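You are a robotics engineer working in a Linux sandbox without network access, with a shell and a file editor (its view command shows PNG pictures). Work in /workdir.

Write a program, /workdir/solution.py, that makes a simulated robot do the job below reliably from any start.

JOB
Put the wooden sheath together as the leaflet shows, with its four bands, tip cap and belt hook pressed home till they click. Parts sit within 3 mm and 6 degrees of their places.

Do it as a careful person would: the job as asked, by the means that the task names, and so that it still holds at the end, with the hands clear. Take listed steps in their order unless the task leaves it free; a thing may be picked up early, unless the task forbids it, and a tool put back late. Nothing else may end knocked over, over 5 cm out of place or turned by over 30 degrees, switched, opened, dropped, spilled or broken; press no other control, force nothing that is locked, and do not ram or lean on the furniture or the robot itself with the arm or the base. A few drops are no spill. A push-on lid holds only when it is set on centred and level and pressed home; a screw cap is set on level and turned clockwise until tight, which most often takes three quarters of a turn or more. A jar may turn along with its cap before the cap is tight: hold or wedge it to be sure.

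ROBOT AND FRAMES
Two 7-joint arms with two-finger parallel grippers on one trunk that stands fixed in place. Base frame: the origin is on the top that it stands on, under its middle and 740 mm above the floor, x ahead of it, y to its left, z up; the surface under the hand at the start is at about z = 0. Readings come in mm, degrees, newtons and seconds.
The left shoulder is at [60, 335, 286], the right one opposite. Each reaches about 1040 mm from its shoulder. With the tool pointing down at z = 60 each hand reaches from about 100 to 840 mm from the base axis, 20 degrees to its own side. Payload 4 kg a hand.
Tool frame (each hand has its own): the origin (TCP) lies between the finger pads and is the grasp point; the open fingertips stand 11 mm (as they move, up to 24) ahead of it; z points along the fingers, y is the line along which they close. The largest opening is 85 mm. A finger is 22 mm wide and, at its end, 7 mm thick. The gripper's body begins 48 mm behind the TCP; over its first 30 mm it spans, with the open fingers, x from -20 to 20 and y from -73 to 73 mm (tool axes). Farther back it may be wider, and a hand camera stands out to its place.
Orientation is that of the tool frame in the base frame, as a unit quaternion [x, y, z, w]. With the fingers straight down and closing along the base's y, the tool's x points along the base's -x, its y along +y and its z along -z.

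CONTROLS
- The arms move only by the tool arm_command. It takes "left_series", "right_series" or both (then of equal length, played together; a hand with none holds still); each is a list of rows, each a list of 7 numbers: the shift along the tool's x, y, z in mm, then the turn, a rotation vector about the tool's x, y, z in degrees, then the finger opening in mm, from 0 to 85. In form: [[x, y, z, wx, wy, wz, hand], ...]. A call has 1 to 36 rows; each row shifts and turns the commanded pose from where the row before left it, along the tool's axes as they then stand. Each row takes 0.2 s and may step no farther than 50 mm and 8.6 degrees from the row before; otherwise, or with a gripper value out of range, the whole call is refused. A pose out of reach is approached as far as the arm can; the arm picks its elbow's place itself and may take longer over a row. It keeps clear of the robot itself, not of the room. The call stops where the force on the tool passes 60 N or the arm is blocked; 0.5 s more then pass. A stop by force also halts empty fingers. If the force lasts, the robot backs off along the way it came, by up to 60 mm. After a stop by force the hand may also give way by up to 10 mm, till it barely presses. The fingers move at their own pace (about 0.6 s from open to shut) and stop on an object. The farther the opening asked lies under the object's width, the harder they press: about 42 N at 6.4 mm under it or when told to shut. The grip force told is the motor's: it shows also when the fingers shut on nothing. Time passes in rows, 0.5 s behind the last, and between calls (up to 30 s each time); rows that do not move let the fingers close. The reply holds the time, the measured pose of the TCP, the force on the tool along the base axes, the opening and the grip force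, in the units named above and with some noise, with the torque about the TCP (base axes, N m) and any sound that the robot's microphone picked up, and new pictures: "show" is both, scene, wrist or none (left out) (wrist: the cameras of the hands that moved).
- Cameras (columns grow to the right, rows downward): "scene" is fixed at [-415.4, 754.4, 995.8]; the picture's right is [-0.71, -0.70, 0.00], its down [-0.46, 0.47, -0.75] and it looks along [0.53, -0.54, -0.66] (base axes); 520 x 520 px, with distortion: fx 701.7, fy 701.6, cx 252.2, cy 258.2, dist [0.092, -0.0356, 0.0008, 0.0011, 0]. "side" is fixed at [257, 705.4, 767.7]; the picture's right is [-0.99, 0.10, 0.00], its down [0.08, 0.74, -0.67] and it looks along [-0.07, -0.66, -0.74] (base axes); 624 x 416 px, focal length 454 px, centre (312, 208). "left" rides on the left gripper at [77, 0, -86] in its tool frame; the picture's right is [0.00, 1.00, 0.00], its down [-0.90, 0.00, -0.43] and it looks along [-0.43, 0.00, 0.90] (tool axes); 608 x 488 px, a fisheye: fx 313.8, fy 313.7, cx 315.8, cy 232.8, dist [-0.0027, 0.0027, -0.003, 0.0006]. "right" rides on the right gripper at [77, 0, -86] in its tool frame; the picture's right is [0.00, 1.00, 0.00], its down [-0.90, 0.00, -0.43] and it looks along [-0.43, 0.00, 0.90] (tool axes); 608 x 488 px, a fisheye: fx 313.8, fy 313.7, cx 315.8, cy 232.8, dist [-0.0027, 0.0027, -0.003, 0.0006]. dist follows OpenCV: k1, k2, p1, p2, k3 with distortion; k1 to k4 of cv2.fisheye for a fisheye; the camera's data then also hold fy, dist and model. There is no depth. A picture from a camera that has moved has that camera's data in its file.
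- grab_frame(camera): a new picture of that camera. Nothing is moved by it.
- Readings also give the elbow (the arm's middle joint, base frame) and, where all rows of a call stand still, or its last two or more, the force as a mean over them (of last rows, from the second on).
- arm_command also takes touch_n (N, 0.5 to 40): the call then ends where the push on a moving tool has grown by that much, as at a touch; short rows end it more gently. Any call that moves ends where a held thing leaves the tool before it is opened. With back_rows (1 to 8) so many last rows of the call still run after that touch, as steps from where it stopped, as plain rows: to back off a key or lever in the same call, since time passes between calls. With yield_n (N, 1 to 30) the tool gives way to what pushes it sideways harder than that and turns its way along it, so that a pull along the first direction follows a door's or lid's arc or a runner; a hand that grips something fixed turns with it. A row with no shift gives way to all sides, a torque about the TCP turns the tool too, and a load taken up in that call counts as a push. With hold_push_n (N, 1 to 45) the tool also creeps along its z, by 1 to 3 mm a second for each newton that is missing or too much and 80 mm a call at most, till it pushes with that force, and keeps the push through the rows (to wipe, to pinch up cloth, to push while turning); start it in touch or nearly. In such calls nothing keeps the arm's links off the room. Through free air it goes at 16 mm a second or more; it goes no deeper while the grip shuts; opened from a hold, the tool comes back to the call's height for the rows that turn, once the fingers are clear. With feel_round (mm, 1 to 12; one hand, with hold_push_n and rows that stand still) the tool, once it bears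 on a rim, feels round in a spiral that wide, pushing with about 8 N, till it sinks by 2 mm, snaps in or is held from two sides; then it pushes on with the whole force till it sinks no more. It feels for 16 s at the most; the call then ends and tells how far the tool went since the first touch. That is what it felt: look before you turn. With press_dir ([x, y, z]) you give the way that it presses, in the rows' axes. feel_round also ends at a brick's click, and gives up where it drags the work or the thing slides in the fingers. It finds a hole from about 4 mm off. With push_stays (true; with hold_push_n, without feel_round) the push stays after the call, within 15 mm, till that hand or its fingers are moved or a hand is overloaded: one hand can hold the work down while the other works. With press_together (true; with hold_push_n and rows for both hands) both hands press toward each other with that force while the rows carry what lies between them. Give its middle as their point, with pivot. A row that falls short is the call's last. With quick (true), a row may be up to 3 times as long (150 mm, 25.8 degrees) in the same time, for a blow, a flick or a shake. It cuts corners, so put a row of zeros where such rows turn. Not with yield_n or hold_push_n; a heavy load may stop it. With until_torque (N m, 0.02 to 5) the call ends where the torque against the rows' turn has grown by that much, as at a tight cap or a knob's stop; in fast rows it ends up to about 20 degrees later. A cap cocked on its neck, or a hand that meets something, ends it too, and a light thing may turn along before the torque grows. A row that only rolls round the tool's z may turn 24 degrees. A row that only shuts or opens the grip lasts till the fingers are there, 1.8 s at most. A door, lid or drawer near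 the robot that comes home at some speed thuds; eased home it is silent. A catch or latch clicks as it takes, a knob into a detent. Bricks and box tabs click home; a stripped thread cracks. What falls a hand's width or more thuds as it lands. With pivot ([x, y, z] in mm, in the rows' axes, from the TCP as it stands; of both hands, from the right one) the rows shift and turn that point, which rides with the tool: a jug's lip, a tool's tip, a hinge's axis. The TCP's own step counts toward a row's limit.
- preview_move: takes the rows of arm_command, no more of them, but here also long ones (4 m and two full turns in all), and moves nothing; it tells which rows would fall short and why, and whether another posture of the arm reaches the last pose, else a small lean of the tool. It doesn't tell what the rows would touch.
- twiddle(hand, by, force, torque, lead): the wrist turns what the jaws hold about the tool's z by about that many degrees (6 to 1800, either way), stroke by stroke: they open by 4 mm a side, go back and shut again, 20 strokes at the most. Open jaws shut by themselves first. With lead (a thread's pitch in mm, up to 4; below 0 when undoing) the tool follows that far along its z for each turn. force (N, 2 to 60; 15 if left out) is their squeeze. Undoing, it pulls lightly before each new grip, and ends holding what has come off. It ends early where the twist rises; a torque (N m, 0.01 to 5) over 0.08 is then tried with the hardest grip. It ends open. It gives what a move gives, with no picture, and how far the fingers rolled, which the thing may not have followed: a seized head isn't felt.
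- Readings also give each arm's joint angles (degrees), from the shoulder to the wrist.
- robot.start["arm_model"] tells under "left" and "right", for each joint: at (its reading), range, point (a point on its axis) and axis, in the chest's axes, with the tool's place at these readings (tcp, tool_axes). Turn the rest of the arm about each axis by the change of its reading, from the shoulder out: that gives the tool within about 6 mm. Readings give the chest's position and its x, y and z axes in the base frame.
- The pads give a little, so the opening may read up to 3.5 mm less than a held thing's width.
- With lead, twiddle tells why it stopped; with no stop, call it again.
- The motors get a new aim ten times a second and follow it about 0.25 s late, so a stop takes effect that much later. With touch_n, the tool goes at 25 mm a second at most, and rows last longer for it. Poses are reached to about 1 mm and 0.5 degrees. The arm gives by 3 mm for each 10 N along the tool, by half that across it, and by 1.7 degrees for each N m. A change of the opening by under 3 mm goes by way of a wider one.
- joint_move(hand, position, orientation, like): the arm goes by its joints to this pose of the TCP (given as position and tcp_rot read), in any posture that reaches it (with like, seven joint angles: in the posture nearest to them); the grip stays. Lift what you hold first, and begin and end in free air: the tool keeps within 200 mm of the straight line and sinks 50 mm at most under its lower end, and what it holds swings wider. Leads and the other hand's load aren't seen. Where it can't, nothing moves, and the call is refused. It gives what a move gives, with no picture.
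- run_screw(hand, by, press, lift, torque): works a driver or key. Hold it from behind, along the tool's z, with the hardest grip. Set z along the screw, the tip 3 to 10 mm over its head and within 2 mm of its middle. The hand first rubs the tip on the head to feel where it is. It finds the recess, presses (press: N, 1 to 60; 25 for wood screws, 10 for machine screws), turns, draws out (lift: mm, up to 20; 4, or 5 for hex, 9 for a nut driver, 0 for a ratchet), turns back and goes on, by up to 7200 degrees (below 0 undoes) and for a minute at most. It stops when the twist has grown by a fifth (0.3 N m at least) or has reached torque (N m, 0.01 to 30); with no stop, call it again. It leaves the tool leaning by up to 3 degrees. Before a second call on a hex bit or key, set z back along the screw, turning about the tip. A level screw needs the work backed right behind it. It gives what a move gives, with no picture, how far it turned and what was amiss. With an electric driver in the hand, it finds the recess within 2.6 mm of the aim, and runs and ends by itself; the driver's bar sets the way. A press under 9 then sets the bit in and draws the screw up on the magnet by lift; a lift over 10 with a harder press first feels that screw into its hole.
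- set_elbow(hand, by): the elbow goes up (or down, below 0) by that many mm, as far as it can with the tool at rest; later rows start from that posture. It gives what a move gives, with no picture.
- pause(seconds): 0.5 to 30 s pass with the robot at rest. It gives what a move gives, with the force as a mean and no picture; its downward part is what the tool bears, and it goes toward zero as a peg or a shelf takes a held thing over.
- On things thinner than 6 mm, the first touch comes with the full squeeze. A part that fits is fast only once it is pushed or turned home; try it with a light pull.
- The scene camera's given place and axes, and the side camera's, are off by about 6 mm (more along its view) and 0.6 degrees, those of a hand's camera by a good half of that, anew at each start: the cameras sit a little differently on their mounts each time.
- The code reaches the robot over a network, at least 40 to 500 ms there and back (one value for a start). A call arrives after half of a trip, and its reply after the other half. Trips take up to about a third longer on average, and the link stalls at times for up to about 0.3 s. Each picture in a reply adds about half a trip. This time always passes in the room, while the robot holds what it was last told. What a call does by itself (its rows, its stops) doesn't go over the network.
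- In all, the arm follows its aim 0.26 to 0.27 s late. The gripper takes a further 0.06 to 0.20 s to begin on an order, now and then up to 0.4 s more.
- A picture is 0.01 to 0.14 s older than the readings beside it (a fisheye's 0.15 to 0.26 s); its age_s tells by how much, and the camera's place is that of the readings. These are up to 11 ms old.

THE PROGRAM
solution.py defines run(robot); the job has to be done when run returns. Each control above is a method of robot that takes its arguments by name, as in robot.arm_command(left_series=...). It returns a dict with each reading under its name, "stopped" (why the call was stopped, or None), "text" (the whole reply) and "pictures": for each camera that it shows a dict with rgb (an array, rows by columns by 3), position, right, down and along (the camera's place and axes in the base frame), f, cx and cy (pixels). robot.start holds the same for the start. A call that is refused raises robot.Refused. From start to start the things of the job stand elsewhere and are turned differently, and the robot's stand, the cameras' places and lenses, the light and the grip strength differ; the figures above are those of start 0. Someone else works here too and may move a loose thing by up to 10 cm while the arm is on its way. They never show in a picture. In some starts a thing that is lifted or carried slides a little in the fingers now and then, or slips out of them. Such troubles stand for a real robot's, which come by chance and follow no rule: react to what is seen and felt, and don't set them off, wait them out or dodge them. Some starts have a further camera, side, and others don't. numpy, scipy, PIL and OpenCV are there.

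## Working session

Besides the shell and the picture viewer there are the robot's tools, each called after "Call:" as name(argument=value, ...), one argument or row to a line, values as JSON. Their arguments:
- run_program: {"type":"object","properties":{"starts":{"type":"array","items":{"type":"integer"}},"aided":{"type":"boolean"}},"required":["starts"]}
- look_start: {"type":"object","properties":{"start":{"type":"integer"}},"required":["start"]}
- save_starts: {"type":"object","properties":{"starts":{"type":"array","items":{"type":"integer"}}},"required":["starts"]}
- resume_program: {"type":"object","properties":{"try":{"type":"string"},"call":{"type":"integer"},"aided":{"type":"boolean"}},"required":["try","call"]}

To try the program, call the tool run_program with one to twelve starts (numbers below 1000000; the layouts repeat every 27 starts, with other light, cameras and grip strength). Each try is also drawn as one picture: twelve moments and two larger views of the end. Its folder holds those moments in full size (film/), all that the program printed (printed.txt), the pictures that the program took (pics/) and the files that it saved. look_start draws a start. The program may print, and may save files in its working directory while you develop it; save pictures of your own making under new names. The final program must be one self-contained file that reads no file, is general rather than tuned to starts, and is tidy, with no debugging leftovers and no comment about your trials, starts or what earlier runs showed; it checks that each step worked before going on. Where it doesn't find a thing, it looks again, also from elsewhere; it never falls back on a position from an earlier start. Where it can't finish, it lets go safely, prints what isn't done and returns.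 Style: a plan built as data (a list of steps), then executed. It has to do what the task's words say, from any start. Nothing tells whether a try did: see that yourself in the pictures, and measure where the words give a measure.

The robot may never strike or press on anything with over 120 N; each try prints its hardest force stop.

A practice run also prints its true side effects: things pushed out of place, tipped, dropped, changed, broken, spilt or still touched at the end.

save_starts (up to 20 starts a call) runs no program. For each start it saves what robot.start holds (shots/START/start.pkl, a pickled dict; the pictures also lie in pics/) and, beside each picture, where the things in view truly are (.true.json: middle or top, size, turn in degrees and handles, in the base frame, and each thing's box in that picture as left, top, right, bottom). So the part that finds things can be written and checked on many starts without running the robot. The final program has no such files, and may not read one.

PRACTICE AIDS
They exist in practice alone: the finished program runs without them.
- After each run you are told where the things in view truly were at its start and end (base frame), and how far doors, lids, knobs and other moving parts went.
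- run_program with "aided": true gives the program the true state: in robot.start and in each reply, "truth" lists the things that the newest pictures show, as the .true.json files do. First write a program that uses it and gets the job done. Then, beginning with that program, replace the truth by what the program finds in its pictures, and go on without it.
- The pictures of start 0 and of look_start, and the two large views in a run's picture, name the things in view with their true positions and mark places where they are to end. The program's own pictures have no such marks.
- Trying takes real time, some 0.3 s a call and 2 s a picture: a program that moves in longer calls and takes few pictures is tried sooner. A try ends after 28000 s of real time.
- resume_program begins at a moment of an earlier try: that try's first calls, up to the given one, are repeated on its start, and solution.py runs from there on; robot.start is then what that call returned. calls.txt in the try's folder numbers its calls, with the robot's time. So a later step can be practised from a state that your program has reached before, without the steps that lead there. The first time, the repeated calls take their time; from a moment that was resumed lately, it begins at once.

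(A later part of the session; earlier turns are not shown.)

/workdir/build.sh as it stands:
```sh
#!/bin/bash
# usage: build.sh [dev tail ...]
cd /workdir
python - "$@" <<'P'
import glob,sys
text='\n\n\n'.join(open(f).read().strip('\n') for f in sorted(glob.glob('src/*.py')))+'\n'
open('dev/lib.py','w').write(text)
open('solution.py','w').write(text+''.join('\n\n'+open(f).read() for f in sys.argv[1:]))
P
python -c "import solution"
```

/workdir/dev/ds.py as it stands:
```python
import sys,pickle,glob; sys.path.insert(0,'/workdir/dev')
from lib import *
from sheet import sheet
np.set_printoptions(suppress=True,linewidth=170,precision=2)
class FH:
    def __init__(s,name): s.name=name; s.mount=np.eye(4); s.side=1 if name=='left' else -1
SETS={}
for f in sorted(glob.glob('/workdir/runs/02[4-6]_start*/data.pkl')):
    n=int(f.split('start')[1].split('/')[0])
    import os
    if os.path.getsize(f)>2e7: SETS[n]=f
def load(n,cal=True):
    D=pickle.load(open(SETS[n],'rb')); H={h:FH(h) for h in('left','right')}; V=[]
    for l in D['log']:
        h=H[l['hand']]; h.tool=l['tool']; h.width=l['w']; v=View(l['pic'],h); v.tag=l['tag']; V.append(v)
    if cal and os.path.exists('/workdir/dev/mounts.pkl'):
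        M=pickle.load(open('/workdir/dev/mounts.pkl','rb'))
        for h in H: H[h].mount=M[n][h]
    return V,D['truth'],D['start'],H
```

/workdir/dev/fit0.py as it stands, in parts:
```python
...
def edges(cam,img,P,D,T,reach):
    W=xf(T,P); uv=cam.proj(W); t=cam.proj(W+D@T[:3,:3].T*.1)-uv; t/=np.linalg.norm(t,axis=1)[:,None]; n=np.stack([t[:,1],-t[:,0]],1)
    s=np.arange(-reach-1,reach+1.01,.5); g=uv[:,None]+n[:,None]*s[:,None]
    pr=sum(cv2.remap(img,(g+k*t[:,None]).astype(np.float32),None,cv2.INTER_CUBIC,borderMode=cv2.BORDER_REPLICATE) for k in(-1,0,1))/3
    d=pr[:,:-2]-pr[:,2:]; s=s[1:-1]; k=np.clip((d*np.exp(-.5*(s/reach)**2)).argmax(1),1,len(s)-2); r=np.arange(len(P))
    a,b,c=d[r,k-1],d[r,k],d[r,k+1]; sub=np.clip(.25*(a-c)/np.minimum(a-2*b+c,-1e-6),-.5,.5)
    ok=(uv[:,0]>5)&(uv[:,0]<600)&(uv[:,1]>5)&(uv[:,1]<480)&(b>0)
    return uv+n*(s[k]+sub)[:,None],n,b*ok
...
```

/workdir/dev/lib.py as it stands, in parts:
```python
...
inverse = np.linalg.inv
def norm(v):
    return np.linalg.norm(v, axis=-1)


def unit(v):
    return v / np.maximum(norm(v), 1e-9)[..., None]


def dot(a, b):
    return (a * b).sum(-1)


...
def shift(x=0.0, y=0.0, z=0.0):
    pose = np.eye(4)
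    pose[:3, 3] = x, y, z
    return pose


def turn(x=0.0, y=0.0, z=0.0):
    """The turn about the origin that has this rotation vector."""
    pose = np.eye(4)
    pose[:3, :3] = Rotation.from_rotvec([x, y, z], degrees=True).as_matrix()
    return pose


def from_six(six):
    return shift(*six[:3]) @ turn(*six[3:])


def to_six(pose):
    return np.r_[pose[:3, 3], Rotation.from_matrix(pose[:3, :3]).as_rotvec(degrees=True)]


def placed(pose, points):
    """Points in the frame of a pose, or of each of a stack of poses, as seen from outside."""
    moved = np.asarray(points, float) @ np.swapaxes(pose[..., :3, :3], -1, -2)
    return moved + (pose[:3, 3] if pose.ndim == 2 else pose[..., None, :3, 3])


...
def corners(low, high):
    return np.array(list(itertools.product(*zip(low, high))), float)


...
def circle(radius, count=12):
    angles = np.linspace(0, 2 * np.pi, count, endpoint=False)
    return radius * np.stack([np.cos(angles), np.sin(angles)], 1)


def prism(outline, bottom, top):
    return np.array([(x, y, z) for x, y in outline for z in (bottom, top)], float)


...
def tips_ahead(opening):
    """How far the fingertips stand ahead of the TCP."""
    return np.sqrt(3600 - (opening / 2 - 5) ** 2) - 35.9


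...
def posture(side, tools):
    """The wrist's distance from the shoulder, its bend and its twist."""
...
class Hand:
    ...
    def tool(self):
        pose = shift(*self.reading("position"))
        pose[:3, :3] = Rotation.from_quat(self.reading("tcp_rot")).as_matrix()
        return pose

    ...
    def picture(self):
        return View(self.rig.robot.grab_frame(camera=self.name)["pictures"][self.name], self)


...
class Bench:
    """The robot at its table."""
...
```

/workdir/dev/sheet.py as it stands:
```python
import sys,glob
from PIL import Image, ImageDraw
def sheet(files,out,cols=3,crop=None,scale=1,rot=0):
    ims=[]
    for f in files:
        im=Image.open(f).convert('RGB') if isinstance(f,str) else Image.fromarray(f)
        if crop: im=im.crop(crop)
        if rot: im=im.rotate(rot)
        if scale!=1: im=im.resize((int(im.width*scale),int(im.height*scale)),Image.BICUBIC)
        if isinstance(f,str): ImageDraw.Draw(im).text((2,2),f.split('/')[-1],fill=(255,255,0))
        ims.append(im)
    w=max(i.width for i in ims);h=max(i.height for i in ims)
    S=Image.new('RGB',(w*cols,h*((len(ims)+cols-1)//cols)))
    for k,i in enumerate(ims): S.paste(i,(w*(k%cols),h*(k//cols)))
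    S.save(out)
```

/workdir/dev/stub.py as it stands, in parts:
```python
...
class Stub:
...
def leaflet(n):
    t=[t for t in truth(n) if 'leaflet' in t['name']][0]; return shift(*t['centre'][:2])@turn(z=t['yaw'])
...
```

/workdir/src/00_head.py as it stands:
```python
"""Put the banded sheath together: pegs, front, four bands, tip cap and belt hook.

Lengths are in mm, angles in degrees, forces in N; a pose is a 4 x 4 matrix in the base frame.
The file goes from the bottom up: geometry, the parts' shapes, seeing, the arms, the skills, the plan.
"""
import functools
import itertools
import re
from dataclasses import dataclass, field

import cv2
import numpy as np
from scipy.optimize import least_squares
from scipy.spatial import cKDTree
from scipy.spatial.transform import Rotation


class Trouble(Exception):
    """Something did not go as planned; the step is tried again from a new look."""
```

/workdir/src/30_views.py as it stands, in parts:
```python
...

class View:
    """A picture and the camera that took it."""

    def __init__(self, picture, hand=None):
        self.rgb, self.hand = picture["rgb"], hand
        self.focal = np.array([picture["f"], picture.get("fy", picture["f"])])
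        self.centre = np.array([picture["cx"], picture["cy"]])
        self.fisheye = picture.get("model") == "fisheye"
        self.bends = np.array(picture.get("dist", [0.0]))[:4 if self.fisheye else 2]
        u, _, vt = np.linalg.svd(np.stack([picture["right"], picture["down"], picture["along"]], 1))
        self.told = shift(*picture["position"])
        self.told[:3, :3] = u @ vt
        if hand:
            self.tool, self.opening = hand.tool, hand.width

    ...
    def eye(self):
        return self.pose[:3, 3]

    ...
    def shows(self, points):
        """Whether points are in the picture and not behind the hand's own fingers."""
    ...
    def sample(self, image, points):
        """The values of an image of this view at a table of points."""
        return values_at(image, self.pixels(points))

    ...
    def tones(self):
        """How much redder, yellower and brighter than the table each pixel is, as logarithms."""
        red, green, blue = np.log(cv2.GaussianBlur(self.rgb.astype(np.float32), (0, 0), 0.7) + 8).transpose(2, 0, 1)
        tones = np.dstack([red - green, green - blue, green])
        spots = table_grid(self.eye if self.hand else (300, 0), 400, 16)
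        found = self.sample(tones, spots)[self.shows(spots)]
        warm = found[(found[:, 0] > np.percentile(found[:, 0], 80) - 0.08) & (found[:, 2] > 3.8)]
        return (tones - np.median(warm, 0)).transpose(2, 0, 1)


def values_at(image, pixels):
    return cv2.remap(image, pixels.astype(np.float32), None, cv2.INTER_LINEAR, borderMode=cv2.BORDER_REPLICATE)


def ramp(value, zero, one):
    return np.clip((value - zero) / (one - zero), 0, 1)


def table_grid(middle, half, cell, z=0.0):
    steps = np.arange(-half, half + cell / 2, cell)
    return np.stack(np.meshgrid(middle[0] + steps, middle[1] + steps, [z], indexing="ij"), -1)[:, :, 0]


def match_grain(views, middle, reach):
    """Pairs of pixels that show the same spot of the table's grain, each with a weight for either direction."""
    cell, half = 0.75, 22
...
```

View /workdir/pics/a.png

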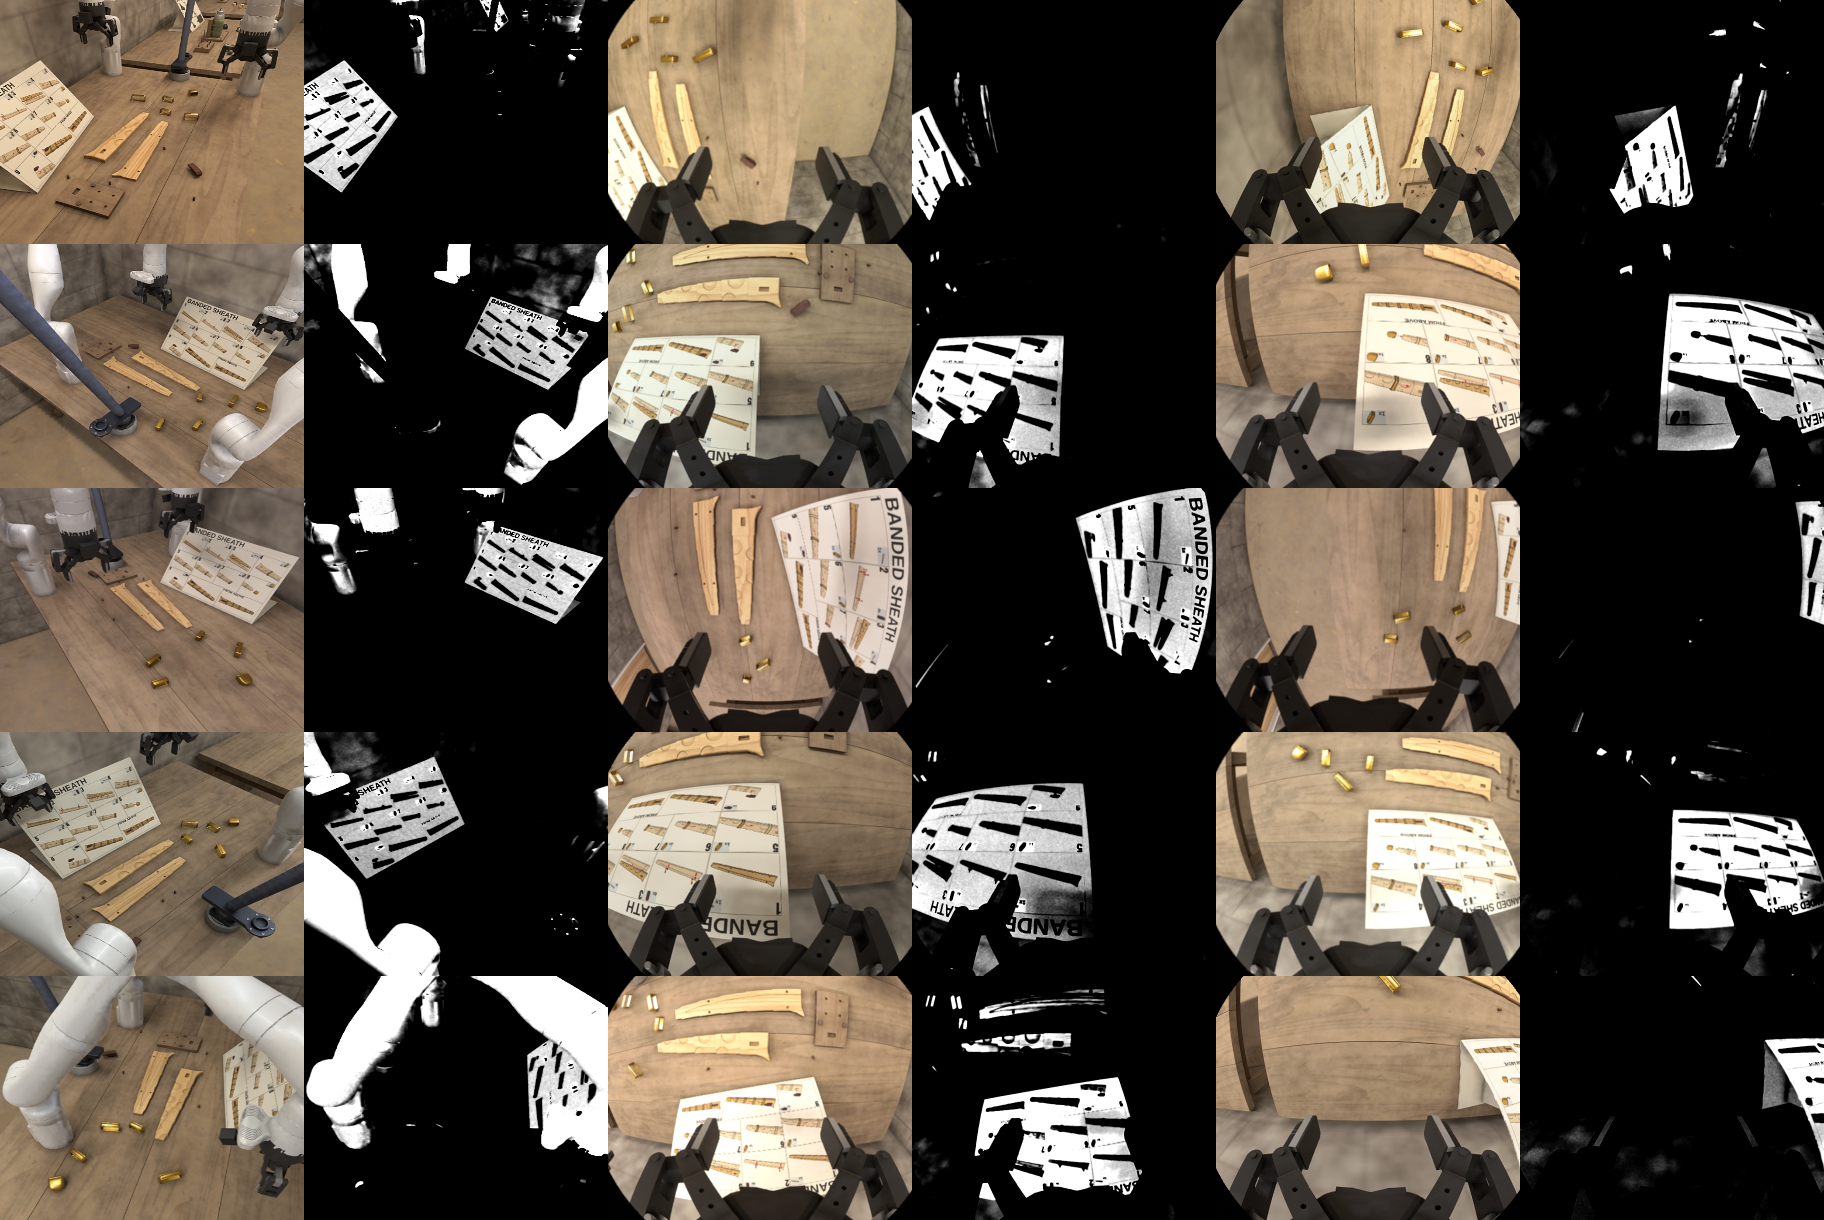

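```bash
cd /workdir && python - <<'P'
s=open('src/00_head.py').read()
s=s.replace('from scipy.spatial import cKDTree','from scipy.spatial import ConvexHull, cKDTree')
open('src/00_head.py','w').write(s)
P
cat > src/20_shapes.py <<'P'
# ---------------------------------------------------------------- the shapes of the things

class Shape:
    """A body made of convex pieces, with points along their edges."""

    def __init__(self, name, colour, pieces, gap=2.0, pits=()):
        self.name, self.colour, self.pieces, self.pits = name, colour, pieces, pits
        self.points = np.vstack(pieces)
        self.middle = (self.points.min(0) + self.points.max(0)) / 2
        self.planes, rows, walked = [], [], 0.0
        for hull in map(ConvexHull, pieces):
            self.planes.append(np.unique(hull.equations.round(6), axis=0))
            for face, k in itertools.product(range(len(hull.simplices)), range(3)):
                normals = hull.equations[[face, hull.neighbors[face, k]], :3]
                if face < hull.neighbors[face, k] and normals[0] @ normals[1] < 0.9999:
                    a, b = hull.points[np.delete(hull.simplices[face], k)]
                    rows += [(a + at * unit(b - a), unit(b - a), *normals) for at in np.arange(-walked % gap, norm(b - a), gap)]
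                    walked += norm(b - a)
        self.edges = np.array(rows)

    def crossed(self, eye, ends, far=np.inf):
        """Which lines of sight pass through the body before they have gone far times the way to their ends."""
        hit = np.zeros(len(ends), bool)
        for planes in self.planes:
            rate = (ends - eye) @ planes[:, :3].T + 1e-12
            cut = -(planes[:, :3] @ eye + planes[:, 3]) / rate
            hit |= np.where(rate < 0, cut, 0).max(1) < np.where(rate > 0, cut, far).min(1, initial=far)
        return hit

    def outline(self, eye):
        """Points of the outline seen from a place, and at each the way from the body's colour to the other one."""
        points, ways, one, two = self.edges.transpose(1, 0, 2)
        out = unit(np.cross(ways, points - eye))
        out *= np.sign(dot(out, one + two))[:, None]
        keep = dot(one, points - eye) * dot(two, points - eye) < 0
        keep[keep] = ~self.crossed(eye, points[keep] + 0.3 * out[keep])
        points, out = [points[keep]], [out[keep]]
        for rim in self.pits:
            across = unit(np.cross(np.roll(rim, -1, 0) - np.roll(rim, 1, 0), rim - eye))
            points.append(rim)
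            out.append(across * np.sign(dot(across, rim.mean(0) - rim))[:, None])
        return np.vstack(points), np.vstack(out)


def ring(middle, radius, count=16):
    return np.c_[circle(radius, count), np.zeros(count)] + middle


def rounded(half_width, half_height, radius):
    """The outline of a rectangle with round corners."""
    angles = np.radians(np.add.outer([0, 90, 180, 270], [0, 30, 60, 90]))
    centres = np.array([(1, 1), (-1, 1), (-1, -1), (1, -1)]) * (half_width - radius, half_height - radius)
    return (centres[:, None] + radius * np.stack([np.cos(angles), np.sin(angles)], -1)).reshape(-1, 2)


# The sheath's frame: origin in the middle of the mouth's lower edge, x toward the tip, z up.
# Its sections: from x, to x, half width at either end, the front's height at either end.
SECTIONS = [(0, 70, 29, 28.3, 18.5, 18.5), (70, 135, 27, 26.2, 17.3, 17), (135, 200, 25, 23.7, 15.7, 15.2),
            (200, 260, 22.3, 20.8, 13.9, 13.4), (260, 315, 19.5, 17.5, 12.2, 11.6), (315, 335, 16.3, 13.3, 10.2, 8.8)]
SPUR = [[(0, 20), (-7, 41.5), (-4.5, 44), (12, 34.2), (12, 20)], [(12, 20), (12, 34.2), (29, 28.7), (29, 20)]]
BACK_HEIGHT = 11.0
HOLES = [(35, 20.5), (35, -20.5), (232, 14.8), (232, -14.8)]


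def half_pieces(height):
    """A half of the sheath as convex pieces; height turns the front's height into this half's."""
    body = [np.array([(x, side * w, z) for x, w, h in ((x0, w0, h0), (x1, w1, h1)) for side in (-1, 1) for z in (0, height(h))], float)
            for x0, x1, w0, w1, h0, h1 in SECTIONS]
    return body + [prism(outline, 0, height(18.5)) for outline in SPUR]


BACK = Shape("back", "wood", half_pieces(lambda h: BACK_HEIGHT), pits=[ring((*hole, BACK_HEIGHT), 3.5) for hole in HOLES])
FRONT = Shape("front", "wood", half_pieces(lambda h: h))

LEAFLET = Shape("leaflet", "paper", [np.array([(x, y, z) for x in (-210, 210) for y, z in ((-96, 0), (-94, 0), (96, 265))], float)], gap=8)
LEAFLET_SOLIDS = [corners((-220, -106 + 19.3 * i, 0), (220, 106, 26.5 * (i + 1))) for i in range(10)]
P
cat > src/40_finding.py <<'P'
# ---------------------------------------------------------------- finding shapes in pictures

FLAT = (30, 30, 0.01, 0.001, 0.001, 15)     # how far a thing that lies on something may be from a guess


def find_edges(view, colour, points, out, reach):
    """Near each point, the pixel where the colour ends; with the way across the edge and the edge's strength."""
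    pixels = view.pixels(points)
    along = unit(view.pixels(points + 0.1 * np.cross(out, unit(points - view.eye))) - pixels)
    across = along[:, ::-1] * (1, -1)
    across *= np.sign(dot(across, view.pixels(points + 0.1 * out) - pixels))[:, None]
    steps = np.arange(-reach - 1, reach + 1.1, 0.5)
    lines = pixels[:, None] + across[:, None] * steps[:, None]
    profiles = sum(values_at(view.shade(colour), lines + k * along[:, None]) for k in (-1, 0, 1)) / 3
    drops, steps = profiles[:, :-4] - profiles[:, 4:], steps[2:-2]
    peak = np.clip((drops * np.exp(-0.5 * (steps / reach) ** 2)).argmax(1), 1, len(steps) - 2)
    before, top, after = (drops[np.arange(len(peak)), peak + k] for k in (-1, 0, 1))
    at = steps[peak] + np.clip(0.25 * (before - after) / np.minimum(before - 2 * top + after, -1e-6), -0.5, 0.5)
    return pixels + across * at[:, None], across, np.maximum(top, 0)


def visible_outline(view, shape, pose, others=()):
    """The part of a shape's outline that a view shows free of the others, in the shape's frame."""
    points, out = shape.outline(placed(inverse(pose), view.eye))
    seen = view.shows(placed(pose, points))
    for other in others:
        into = inverse(other.pose)
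        far = np.inf if other.shape.colour == shape.colour else 1.0
        seen &= ~other.shape.crossed(placed(into, view.eye), placed(into @ pose, points + 0.5 * out), far)
    return points[seen], out[seen]


def fit(shape, pose, views, freedom=FLAT, reaches=(8, 5, 3, 2), others=(), axes=np.eye(4)):
    """Lay a shape's outline on the edges in some views. Gives the pose and the share of the outline that is on an edge.

    The freedom tells how far the pose may change along and about the given axes.
    """
    frame = shift(*placed(pose, shape.middle))
    frame[:3, :3] = axes[:3, :3]
    local, six, stiffness = inverse(frame) @ pose, np.zeros(6), 1 / np.square(freedom)
    for reach in reaches:
        pose, found = frame @ from_six(six) @ local, []
        for view in views:
            points, out = visible_outline(view, shape, pose, others)
            if len(points):
                found.append((view, points, *find_edges(view, shape.colour, placed(pose, points), out @ pose[:3, :3].T, reach)))
        if not found:
            return pose, 0.0

        def misfit(trial):
            moved = frame @ from_six(trial) @ local
            return np.concatenate([dot(view.pixels(placed(moved, points)) - edge, across) for view, points, edge, across, _ in found])

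        strength = ramp(np.concatenate([entry[-1] for entry in found]), 0.03, 0.25)
        for _ in range(3):
            errors = misfit(six)
            slopes = np.array([(misfit(six + step) - errors) * 1e3 for step in np.eye(6) * 1e-3])
            weighted = slopes * strength / (1 + (errors / (0.2 * reach)) ** 2)
            six = six - np.linalg.solve(weighted @ slopes.T + np.diag(stiffness), weighted @ errors + stiffness * six)
    return frame @ from_six(six) @ local, float(np.mean(strength * ramp(np.abs(misfit(six)), 1.5, 0.5)))


def search(views, colour, inside, outside, yaws, cell, middle=(450, 0), half=680):
    """The pose on the table at which the inside points have the colour and the outside points lack it, and how well."""
    points = np.vstack([inside, outside])
    signs = np.r_[np.full(len(inside), 1 / len(inside)), np.full(len(outside), -1 / len(outside))]
    maps = {}
    for z in np.unique(points[:, 2]):
        grid = table_grid(middle, half, cell, z)
        weights = [view.shows(grid) * view.trust(grid) for view in views]
        votes = sum(w * (view.sample(view.share(colour), grid) - 0.5) for view, w in zip(views, weights))
        maps[z] = (votes / (sum(weights) + 0.1)).astype(np.float32)
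    radius, best = int(norm(points[:, :2]).max() / cell) + 1, (-np.inf, None)
    for yaw in yaws:
        cells, score = (placed(turn(z=yaw), points)[:, :2] / cell).round().astype(int) + radius, 0
        for z, votes in maps.items():
            kernel = np.zeros((2 * radius + 1,) * 2, np.float32)
            np.add.at(kernel, tuple(cells[points[:, 2] == z].T), signs[points[:, 2] == z])
            score = score + cv2.filter2D(votes, -1, kernel, borderType=cv2.BORDER_CONSTANT)
        if score.max() > best[0]:
            best = score.max(), shift(*grid.reshape(-1, 3)[score.argmax(), :2]) @ turn(z=yaw)
    return best[::-1]


def find_leaflet(views):
    def face(xs, rises):
        return np.array([(x, 192 * rise - 96, max(265 * rise, 0)) for x in xs for rise in rises])

    across, rises = np.linspace(-200, 200, 21), (0.03, 0.2, 0.4, 0.6, 0.8, 0.97)
    outside = np.vstack([face((-250, -228, 228, 250), rises), face(across[::2], (-0.1, 1.08))])
    pose, score = search(views, "paper", face(across, rises), outside, np.arange(-180, 180, 6), 10)
    pose, support = fit(LEAFLET, pose, views, reaches=(20, 12, 8, 5))
    return pose, score, support
P
python - <<'P'
s=open('/workdir/src/30_views.py').read()
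s=s.replace('''        return (tones - np.median(warm, 0)).transpose(2, 0, 1)
''','''        return (tones - np.median(warm, 0)).transpose(2, 0, 1)

    def share(self, colour):
        """How surely each pixel has one of the things' colours, from 0 to 1."""
        if ("share", colour) not in self.images:
            self.images["share", colour] = SHARES[colour](*self.tones).astype(np.float32)
        return self.images["share", colour]

    def shade(self, colour):
        """An image that falls by about 1 where such a thing ends and the table begins."""
        if ("shade", colour) not in self.images:
            self.images["shade", colour] = SHADES[colour](*self.tones).astype(np.float32)
        return self.images["shade", colour]

    def trust(self, points):
        """More for what is near and below the camera."""
        return (300 / norm(points - self.eye)) ** 2 * np.maximum(unit(self.eye - points)[..., 2], 0.3)
''')
s=s.replace('''        self.rgb, self.hand = picture["rgb"], hand
''','''        self.rgb, self.hand, self.images = picture["rgb"], hand, {}
''')
s=s.replace('''class View:''','''SHARES = {
    "paper": lambda red, yellow, light: ramp(red, -0.05, -0.11) * ramp(light, -0.1, 0.15) * ramp(yellow, 0.03, 0),
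}
SHADES = {
    "paper": lambda red, yellow, light: light - 3 * red,
}


class View:''')
open('/workdir/src/30_views.py','w').write(s)
P
./build.sh; cat > dev/p1.py <<'P'
import sys,time; sys.path.insert(0,'/workdir/dev')
from stub import *
for n in range(27):
    b=Bench(Stub(n)); S=b.rig.robot.start; t=time.time()
    V=[View(p,{'left':b.hands[0],'right':b.hands[1]}.get(k)) for k,p in S['pictures'].items()]
    P,sc,su=find_leaflet(V); e=to_six(inverse(leaflet(n))@P); print(n,e[[0,1,5]],'%.2f %.2f'%(sc,su),'%.1f'%(time.time()-t),end=' | ' if n%3<2 else '\n')
P
python dev/p1.py
```

```text
0 [  0.3 -36.5  -0.4] 0.48 0.17 2.5 | 1 [20.9  1.4  0.2] 0.36 0.17 2.3 | 2 [  1.9  14.3 175.8] 0.54 0.16 2.3
3 [-6.2 -3.3 -0.1] 0.43 0.29 2.2 | 4 [ 8.2 -2.8 -0.4] 0.39 0.21 2.3 | 5 [  28.4   -6.1 -176.5] 0.42 0.06 2.5
6 [1.8 3.1 0.1] 0.45 0.21 2.3 | 7 [  18.8   15.6 -178.6] 0.34 0.10 2.0 | 8 [-8.9 -1.9  0.1] 0.39 0.22 2.2
9 [ -1.8 -38.7  -0.5] 0.52 0.17 2.1 | 10 [-0.4 -1.6  0.2] 0.52 0.33 2.0 | 11 [  1.9 -19.5   2.4] 0.38 0.11 2.3
12 [-2.8 -2.   0.3] 0.37 0.18 2.6 | 13 [  4.2 -33.7   0.4] 0.51 0.16 2.3 | 14 [-2.   1.1  0.1] 0.44 0.25 2.2
15 [ -60.6  -49.1 -147. ] 0.38 0.06 2.5 | 16 [  5.2 -30.9  -1.8] 0.47 0.20 2.1 | 17 [-74.4  15.9 130.2] 0.29 0.12 2.1
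18 [ 1.5  7.2 -2.6] 0.37 0.07 2.3 | 19 [   5.4  -26.9 -165.8] 0.46 0.08 2.3 | 20 [222.8  52.3  42.4] 0.29 0.06 2.0
21 [  2.3 -31.6   2.3] 0.46 0.14 2.1 | 22 [  3.2 -29.    1. ] 0.49 0.09 2.5 | 23 [  1.8 -19.2  -1.9] 0.46 0.10 2.0
24 [6.5 0.  0. ] 0.33 0.18 1.9 | 25 [-21.7   0.1   0.5] 0.30 0.27 2.1 | 26 [5.4 0.5 0.1] 0.41 0.30 2.7
```

```bash
cd /workdir && cat > dev/ov.py <<'P'
from lib import *
def overlay(view,items,scale=2,crop=None,size=None,img=None):
    """items: (shape,pose) or arrays of points; crop: (centre point, half px)"""
    im=cv2.resize(view.rgb if img is None else img,None,fx=scale,fy=scale,interpolation=cv2.INTER_CUBIC)
    for k,it in enumerate(items):
        P=placed(it[1],visible_outline(view,*it)[0]) if isinstance(it,tuple) else np.array(it,float).reshape(-1,3)
        for u,v in (view.pixels(P)+.5)*scale-.5:
            if 0<=u<im.shape[1]-1 and 0<=v<im.shape[0]-1: im[int(round(v)):int(round(v))+2,int(round(u)):int(round(u))+2]=[(0,255,255),(255,0,255),(0,0,255),(0,255,0)][k%4]
    if crop is not None:
        c=((view.pixels(np.array(crop[0],float))+.5)*scale).round().astype(int); h=np.broadcast_to(crop[1],2)*scale
        im=np.pad(im,((2000,2000),(2000,2000),(0,0)))[c[1]+2000-h[1]:c[1]+2000+h[1],c[0]+2000-h[0]:c[0]+2000+h[0]]
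    return im
def grey(x,lo=0,hi=1): return np.dstack([(ramp(x,lo,hi)*255).astype(np.uint8)]*3)
P
python - <<'P'
import sys,time; sys.path.insert(0,'/workdir/dev')
from stub import *
from ov import *
from sheet import sheet
ims=[]
for n in (1,2,8,15):
    b=Bench(Stub(n)); S=b.rig.robot.start
    V=[View(p,{'left':b.hands[0],'right':b.hands[1]}.get(k)) for k,p in S['pictures'].items()]
    L=leaflet(n)
    line=lambda *p: placed(L,np.vstack([np.linspace(a,b,40) for a,b in zip(p,p[1:])]))
    for v in V[:3]: ims.append(overlay(v,[line((-210,-96,0),(210,-96,0),(210,38,265),(-210,38,265),(-210,-96,0)),line((-210,-96,0),(-210,96,0),(210,96,0),(210,-96,0))],1))
sheet(ims,'/workdir/pics/a.png',4,scale=.75)
P
```

```text
(no output)
```

View /workdir/pics/a.png

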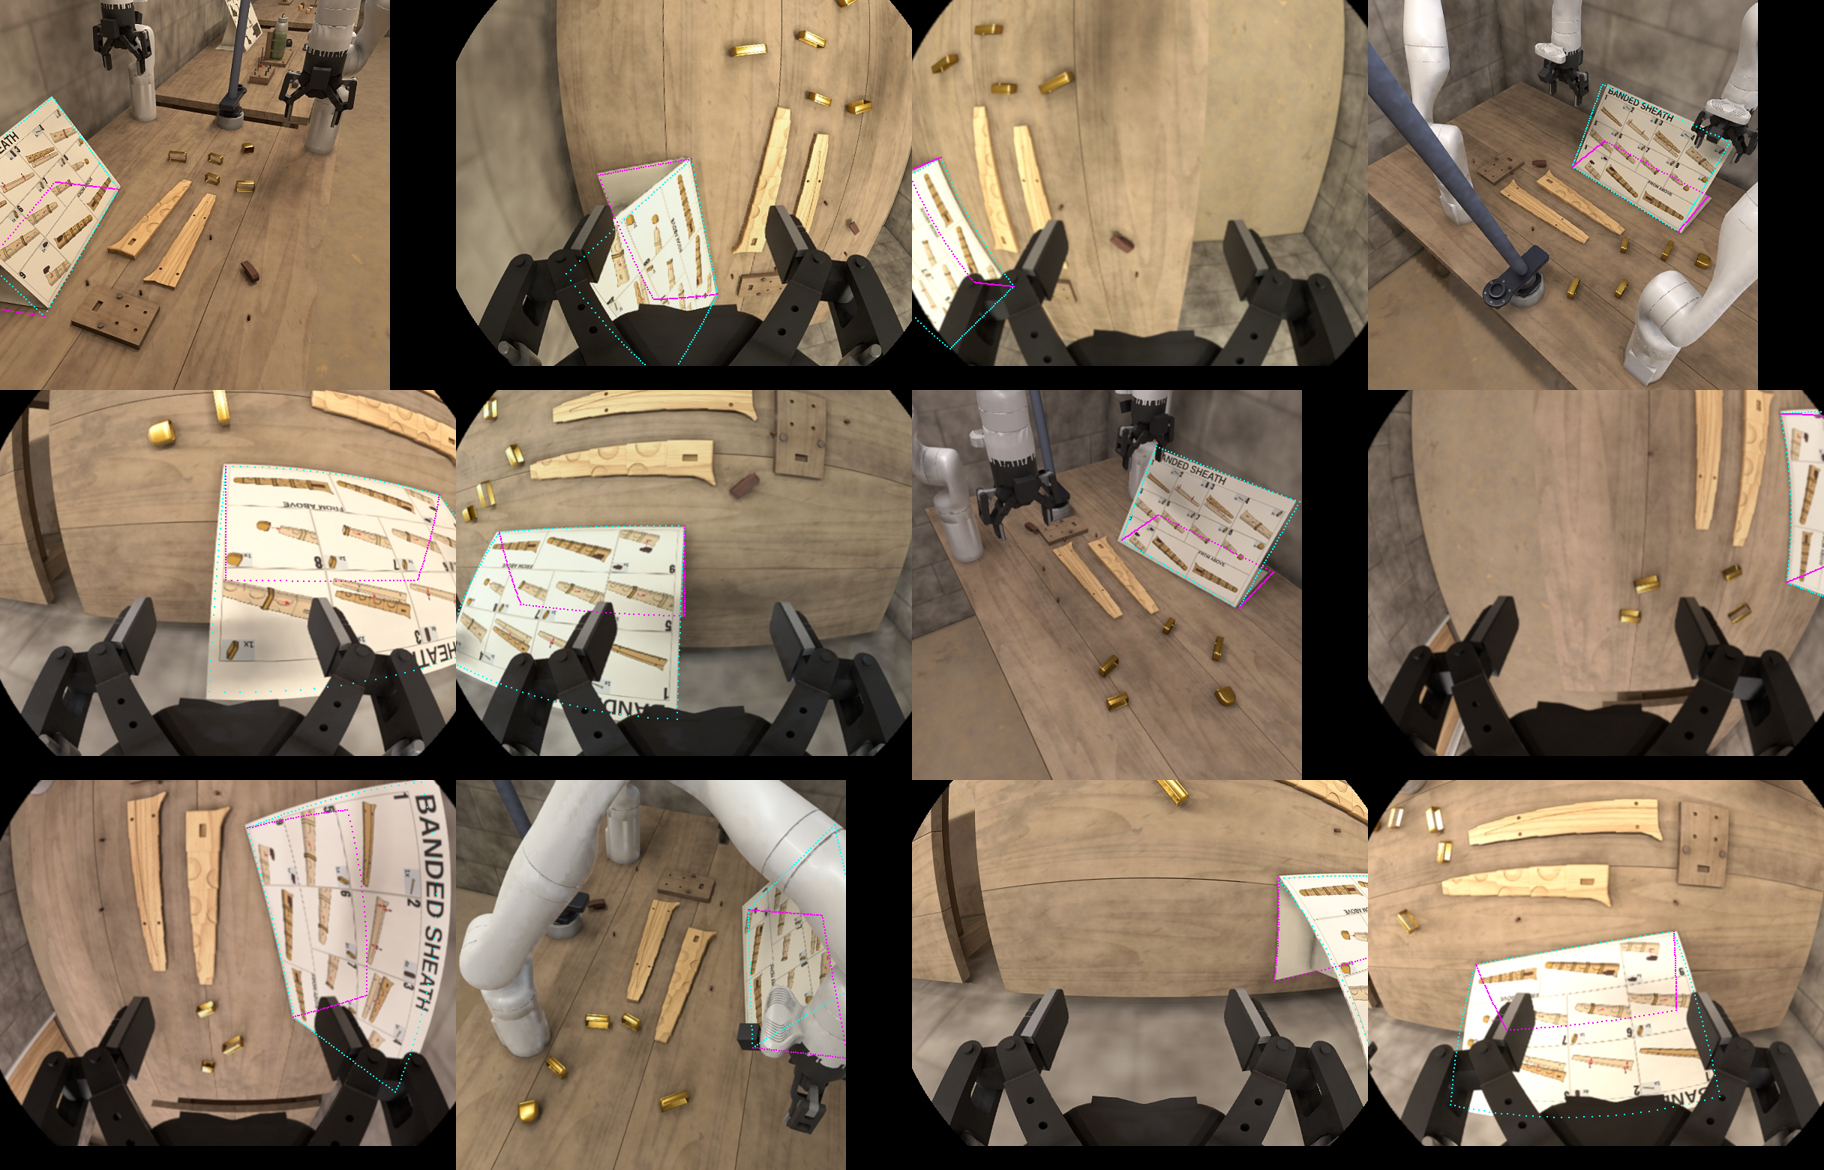

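```bash
cd /workdir && python - <<'P'
s=open('/workdir/src/20_shapes.py').read()
s=s.replace("((-96, 0), (-94, 0), (96, 265))","((-96, 0), (-94, 0), (45, 265))")
s=s.replace("corners((-220, -106 + 19.3 * i, 0), (220, 106, 26.5 * (i + 1))) for i in range(10)","corners((-220, -104 + 7.05 * i, 0), (220, 106, 13.25 * (i + 1))) for i in range(20)")
open('/workdir/src/20_shapes.py','w').write(s)
s=open('/workdir/src/40_finding.py').read()
s=s.replace("192 * rise - 96","141 * rise - 96")
open('/workdir/src/40_finding.py','w').write(s)
P
./build.sh; python dev/p1.py
```

```text
0 [-0.   4.   0.3] 0.59 0.47 2.1 | 1 [ 8.7 -0.1 -0.7] 0.44 0.37 2.4 | 2 [ 2.9  0.4 -0.4] 0.58 0.32 2.0
3 [-3.1 -2.8  0.2] 0.50 0.26 2.1 | 4 [ 2.7 -2.6 -0.4] 0.42 0.37 2.3 | 5 [1.5 2.1 1.7] 0.49 0.23 2.0
6 [3.8 5.3 0.9] 0.53 0.24 2.1 | 7 [ 2.1 -2.2  0.3] 0.46 0.39 2.2 | 8 [-5.1 -1.9 -0.1] 0.48 0.24 2.6
9 [ 0.6  1.6 -0.2] 0.62 0.36 2.0 | 10 [ 0.3 -1.3  0.3] 0.60 0.42 2.0 | 11 [ 0.9  0.3 -0.5] 0.45 0.35 2.0
12 [ 0.9 -1.2  0.5] 0.45 0.37 2.0 | 13 [2.8 6.6 0.4] 0.66 0.35 1.9 | 14 [-5.3  3.1  0.6] 0.56 0.35 1.9
15 [-5.3  2.   0.1] 0.42 0.23 2.0 | 16 [-0.8  6.9  2.1] 0.58 0.34 2.1 | 17 [  36.8 -171.5 -175.5] 0.35 0.08 2.0
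18 [5.6 5.5 0.3] 0.51 0.25 2.3 | 19 [1.6 6.6 0. ] 0.53 0.42 2.3 | 20 [-3.2 -3.4  0.1] 0.38 0.33 2.4
21 [ 0.6 -3.1  0.5] 0.57 0.28 2.0 | 22 [ 2.   0.9 -0.8] 0.58 0.33 1.8 | 23 [ 1.9 -0.8 -0.2] 0.62 0.37 1.9
24 [5.3 0.1 0.1] 0.37 0.29 1.8 | 25 [-4.4  0.   0.3] 0.37 0.34 1.8 | 26 [-0.3  0.8  0.1] 0.53 0.43 1.9
```

```bash
cd /workdir && python - <<'P'
import sys,time; sys.path.insert(0,'/workdir/dev')
from stub import *
from ov import *
from sheet import sheet
ims=[]
for n in (17,24):
    b=Bench(Stub(n)); S=b.rig.robot.start
    V=[View(p,{'left':b.hands[0],'right':b.hands[1]}.get(k)) for k,p in S['pictures'].items()]
    for v in V[:3]: ims+=[overlay(v,[(LEAFLET,leaflet(n))],1),grey(v.share('paper'))]
sheet(ims,'/workdir/pics/a.png',6,scale=.5)
for n in range(27):
    b=Bench(Stub(n)); print(n,[(h.tool[:3,3].round().tolist(),np.round(posture(h.side,h.tool)).tolist()) for h in b.hands],to_six(leaflet(n))[[0,1,5]]) if n%4==0 else 0
P
```

```text
0 [([430.0, 162.0, 328.0], [539.0, 79.0, -155.0]), ([415.0, -198.0, 338.0], [525.0, 80.0, 159.0])] [564.  93. -81.]
4 [([450.0, 96.0, 245.0], [530.0, 68.0, -149.0]), ([457.0, -367.0, 283.0], [503.0, 71.0, -175.0])] [543. -21. -88.]
8 [([367.0, 85.0, 334.0], [534.0, 80.0, -141.0]), ([474.0, -267.0, 342.0], [555.0, 82.0, 171.0])] [425. 251.  16.]
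12 [([462.0, 286.0, 334.0], [540.0, 80.0, -173.0]), ([432.0, -158.0, 273.0], [507.0, 70.0, 155.0])] [ 601. -276. -178.]
16 [([468.0, 277.0, 255.0], [497.0, 67.0, -172.0]), ([365.0, -90.0, 333.0], [530.0, 80.0, 141.0])] [ 510. -237.  177.]
20 [([520.0, 159.0, 242.0], [559.0, 70.0, -159.0]), ([495.0, -224.0, 269.0], [536.0, 71.0, 166.0])] [375. 221.   9.]
24 [([455.0, 68.0, 238.0], [544.0, 68.0, -146.0]), ([460.0, -414.0, 274.0], [504.0, 70.0, -169.0])] [ 554.   38. -108.]
```

View /workdir/pics/a.png

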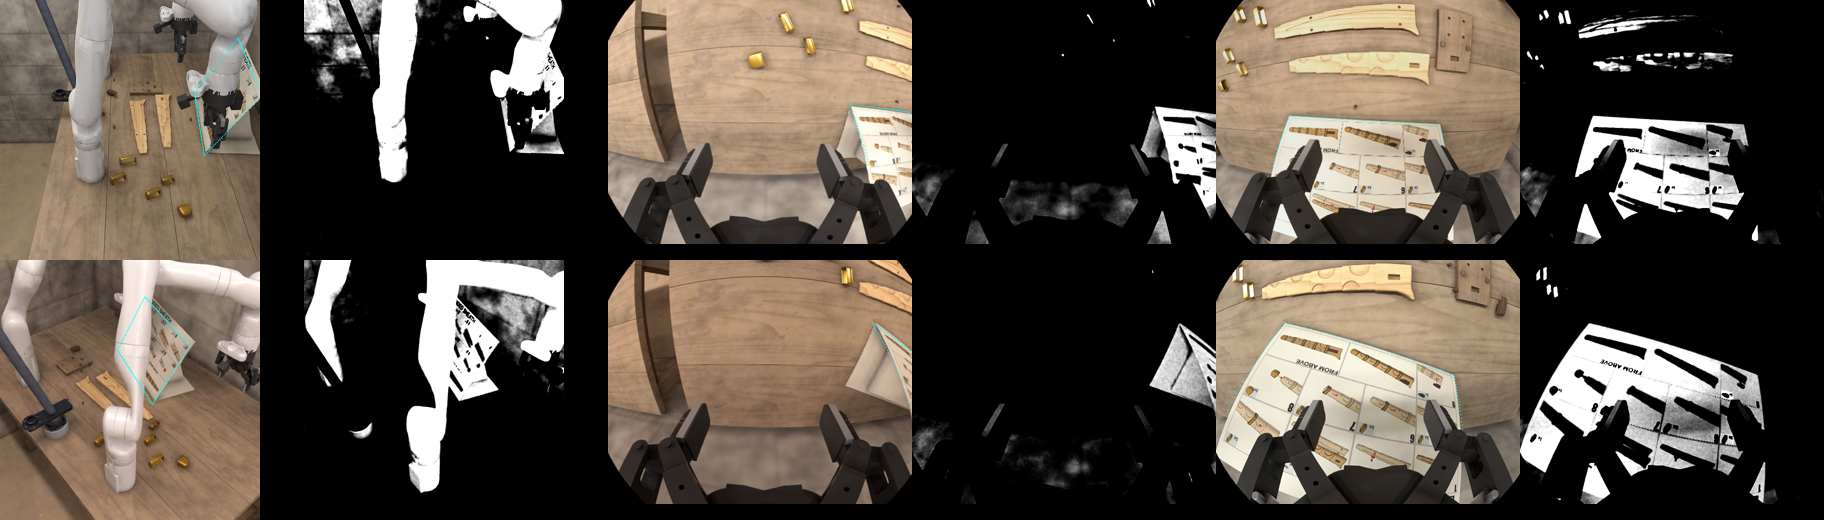

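```bash
cd /workdir && python - <<'P'
s=open('/workdir/src/30_views.py').read()
s=s.replace('''    "paper": lambda red, yellow, light: ramp(red, -0.05, -0.11) * ramp(light, -0.1, 0.15) * ramp(yellow, 0.03, 0),
''','''    "paper": lambda red, yellow, light: closed(ramp(red, -0.05, -0.11) * ramp(light, -0.1, 0.15) * ramp(yellow, 0.03, 0), 25),
''')
s=s.replace('''def ramp(value''','''def closed(image, size):
    """An image with its dark gaps filled, up to this size."""
    return cv2.morphologyEx(image, cv2.MORPH_CLOSE, np.ones((size, size), np.uint8))


def ramp(value''')
open('/workdir/src/30_views.py','w').write(s)
s=open('/workdir/src/40_finding.py').read()
i=s.index('def search(')
s=s[:i]+'''def search(views, colour, inside, outside, yaws, cell, middle=(450, 0), half=680):
    """For each yaw, the pose on the table at which the inside points best have a colour that the outside points lack.

    Gives scores with their poses, the best first.
    """
    points = np.vstack([inside, outside])
    signs = np.r_[np.full(len(inside), 1 / len(inside)), np.full(len(outside), -1 / len(outside))]
    maps, found = {}, []
    for z in np.unique(points[:, 2]):
        grid = table_grid(middle, half, cell, z)
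        weights = [view.shows(grid) * view.trust(grid) for view in views]
        votes = sum(w * (view.sample(view.share(colour), grid) - 0.5) for view, w in zip(views, weights))
        maps[z] = (votes / (sum(weights) + 0.1)).astype(np.float32)
    radius = int(norm(points[:, :2]).max() / cell) + 1
    for yaw in yaws:
        cells, score = (placed(turn(z=yaw), points)[:, :2] / cell).round().astype(int) + radius, 0
        for z, votes in maps.items():
            kernel = np.zeros((2 * radius + 1,) * 2, np.float32)
            np.add.at(kernel, tuple(cells[points[:, 2] == z].T), signs[points[:, 2] == z])
            score = score + cv2.filter2D(votes, -1, kernel, borderType=cv2.BORDER_CONSTANT)
        found.append((score.max(), shift(*grid.reshape(-1, 3)[score.argmax(), :2]) @ turn(z=yaw)))
    return sorted(found, key=lambda entry: -entry[0])


def find_leaflet(views):
    """The pose of the leaflet, which faces the middle of the table; None if it is not made out."""
    def face(xs, rises):
        return np.array([(x, 141 * rise - 96, max(265 * rise, 0)) for x in xs for rise in rises])

    across, rises = np.linspace(-200, 200, 21), (0.03, 0.2, 0.4, 0.6, 0.8, 0.97)
    outside = np.vstack([face((-250, -228, 228, 250), rises), face(across[::2], (-0.1, 1.08))])
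    found = search(views, "paper", face(across, rises), outside, np.arange(-180, 180, 6), 10)
    facing = [pose for _, pose in found if placed(inverse(pose), (300, 0, 0))[1] < 0]
    fits = [fit(LEAFLET, pose, views, reaches=(20, 12, 8, 5)) for pose in facing[:4]]
    print(np.round([s for s,_ in found[:1]],2), np.round([f[1] for f in fits],2), end=' ')
    pose, support = max(fits, key=lambda entry: entry[1], default=(None, 0))
    return pose if support > 0.15 else None
'''
open('/workdir/src/40_finding.py','w').write(s)
P
./build.sh; cat > dev/p1.py <<'P'
import sys,time; sys.path.insert(0,'/workdir/dev')
from stub import *
np.set_printoptions(precision=2)
for n in range(27):
    b=Bench(Stub(n)); S=b.rig.robot.start; t=time.time()
    V=[View(p,{'left':b.hands[0],'right':b.hands[1]}.get(k)) for k,p in S['pictures'].items()]
    P=find_leaflet(V); e=to_six(inverse(leaflet(n))@P); print(n,e[[0,1,5]].round(0),end=' | ' if n%2<1 else '\n')
P
python dev/p1.py
```

```text
[0.67] [0.47 0.47 0.47 0.47] 0 [-0.  4.  0.] | [0.49] [0.37 0.31 0.37 0.13] 1 [ 9. -0. -1.]
[0.68] [0.32 0.32 0.32 0.2 ] 2 [ 3.  0. -0.] | [0.59] [0.26 0.2  0.13 0.23] 3 [-3. -3.  0.]
[0.51] [0.38 0.37 0.38 0.13] 4 [ 2. -3. -0.] | [0.58] [0.23 0.33 0.19 0.1 ] 5 [-2.  4.  0.]
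[0.6] [0.24 0.24 0.24 0.24] 6 [4. 5. 1.] | [0.58] [0.39 0.4  0.39 0.43] 7 [ 1. -3. -0.]
[0.59] [0.24 0.24 0.24 0.24] 8 [-5. -2. -0.] | [0.73] [0.36 0.36 0.31 0.22] 9 [ 1.  2. -0.]
[0.71] [0.42 0.42 0.42 0.17] 10 [ 0. -1.  0.] | [0.57] [0.34 0.34 0.18 0.34] 11 [ 1.  0. -1.]
[0.56] [0.37 0.37 0.37 0.37] 12 [ 1. -1.  1.] | [0.77] [0.35 0.35 0.35 0.19] 13 [3. 7. 0.]
[0.65] [0.37 0.32 0.32 0.15] 14 [-6.  3.  1.] | [0.47] [0.23 0.21 0.22 0.16] 15 [-5.  2.  0.]
[0.65] [0.34 0.28 0.34 0.26] 16 [-1.  7.  2.] | [0.4] [0.33 0.34 0.31 0.08] 17 [-5.  4.  1.]
[0.59] [0.25 0.26 0.18 0.12] 18 [5. 5. 0.] | [0.6] [0.42 0.43 0.41 0.42] 19 [1. 7. 0.]
[0.46] [0.33 0.33 0.32 0.31] 20 [-3. -3.  0.] | [0.65] [0.28 0.28 0.28 0.09] 21 [ 1. -3.  1.]
[0.67] [0.33 0.33 0.33 0.13] 22 [ 2.  1. -1.] | [0.73] [0.37 0.37 0.25 0.37] 23 [ 2. -1. -0.]
[0.46] [0.29 0.24 0.2  0.04] 24 [5. 0. 0.] | [0.42] [0.33 0.33 0.33 0.22] 25 [-4.  0.  0.]
[0.62] [0.43 0.43 0.43 0.42] 26 [-0.  1.  0.] | 
```

```bash
cd /workdir && sed -i '/print(np.round(\[s for s/d' src/40_finding.py && python - <<'P'
s=open('/workdir/src/30_views.py').read()
s=s.replace('''    "paper": lambda red, yellow, light: light - 3 * red,
''','''    "paper": lambda red, yellow, light: light - 3 * red,
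    "finger": lambda red, yellow, light: 1 - np.exp(light) - 2 * red,
''')
open('/workdir/src/30_views.py','w').write(s)
P
./build.sh; cat > dev/p2.py <<'P'
from ds import *
from ov import *
def marks(w):
    e,h=tips_ahead(w),w/2; P=[];O=[]
    for s in (1,-1):
        for a,b,o in (((-8,h,e),(8,h,e),(0,-1,1)),((-11,h,e-3),(-11,h,e-20),(-1,-1,0)),((11,h+2,e),(11,h+5,e),(1,0,1)),((11,h+7,e-2),(11,h+7,e-6),(1,1,0))):
            P.append(np.linspace(a,b,6)*(1,s,1)); O.append(np.tile(np.array(o)*(1,s,1),(6,1)))
    return np.vstack(P),np.vstack(O).astype(float)
R=[];ims=[]
for n in SETS:
    V,T,S,H=load(n)
    for h in H.values():
        W=[v for v in V if v.hand is h and v.tag=='cal']; P,O=marks(85); r=[]
        for v in W:
            Pw=placed(v.tool,P); e,a,s=find_edges(v,'finger',Pw,O@v.tool[:3,:3].T,5); r.append(dot(e-v.pixels(Pw),a))
        r=np.array(r).reshape(len(W),8,6); R.append(np.median(r,(0,2)))
        if len(ims)<8: ims.append(overlay(W[0],[placed(W[0].tool,P)],5,(placed(W[0].tool,(0,45,5)),45)))
        if n<5: print(n,h.name,R[-1],np.median(r,2).std(0))
R=np.array(R); print(R.mean(0),R.std(0)); sheet(ims,'pics/a.png',4)
P
python dev/p2.py
```

```text
0 left [ 0.37  0.78 -4.98 -2.22 -0.26 -0.48 -4.7  -1.4 ] [1.41 1.35 1.67 0.95 0.88 1.22 0.62 2.8 ]
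0 right [-0.35 -1.54 -3.77 -0.59  1.74  1.6  -3.44 -3.36] [1.24 1.39 1.15 1.38 1.35 1.62 3.18 1.67]
1 left [ 0.03 -0.81 -4.59 -1.34 -0.13 -1.07 -4.11 -1.24] [0.88 1.22 0.74 1.31 1.2  1.24 0.83 1.31]
1 right [-0.94 -0.37 -4.9  -1.3  -0.02 -0.11 -4.16 -1.55] [0.78 0.89 0.61 1.36 0.92 1.22 0.47 1.28]
3 left [ 4.39  2.05 -3.42 -4.18  3.61 -0.62 -2.21 -1.42] [1.11 1.73 0.85 1.5  1.38 1.59 0.97 1.45]
3 right [ 0.08  0.76 -4.9  -1.51  0.26  0.64 -4.84 -1.84] [0.88 1.41 2.16 2.28 0.62 0.98 0.81 0.98]
4 left [ 0.37  1.25 -4.44 -2.66 -0.13 -1.79 -4.49 -0.05] [1.13 1.09 4.53 1.31 0.96 1.44 1.01 1.56]
4 right [ 2.23 -0.74 -1.33 -0.66  2.49  1.85 -1.95 -2.64] [1.2  2.14 2.95 1.45 1.76 1.36 2.55 1.22]
[ 0.14 -0.43 -4.22 -1.55  0.32 -0.34 -4.27 -1.56] [1.55 1.2  1.08 1.04 1.31 1.01 1.02 0.92]
```

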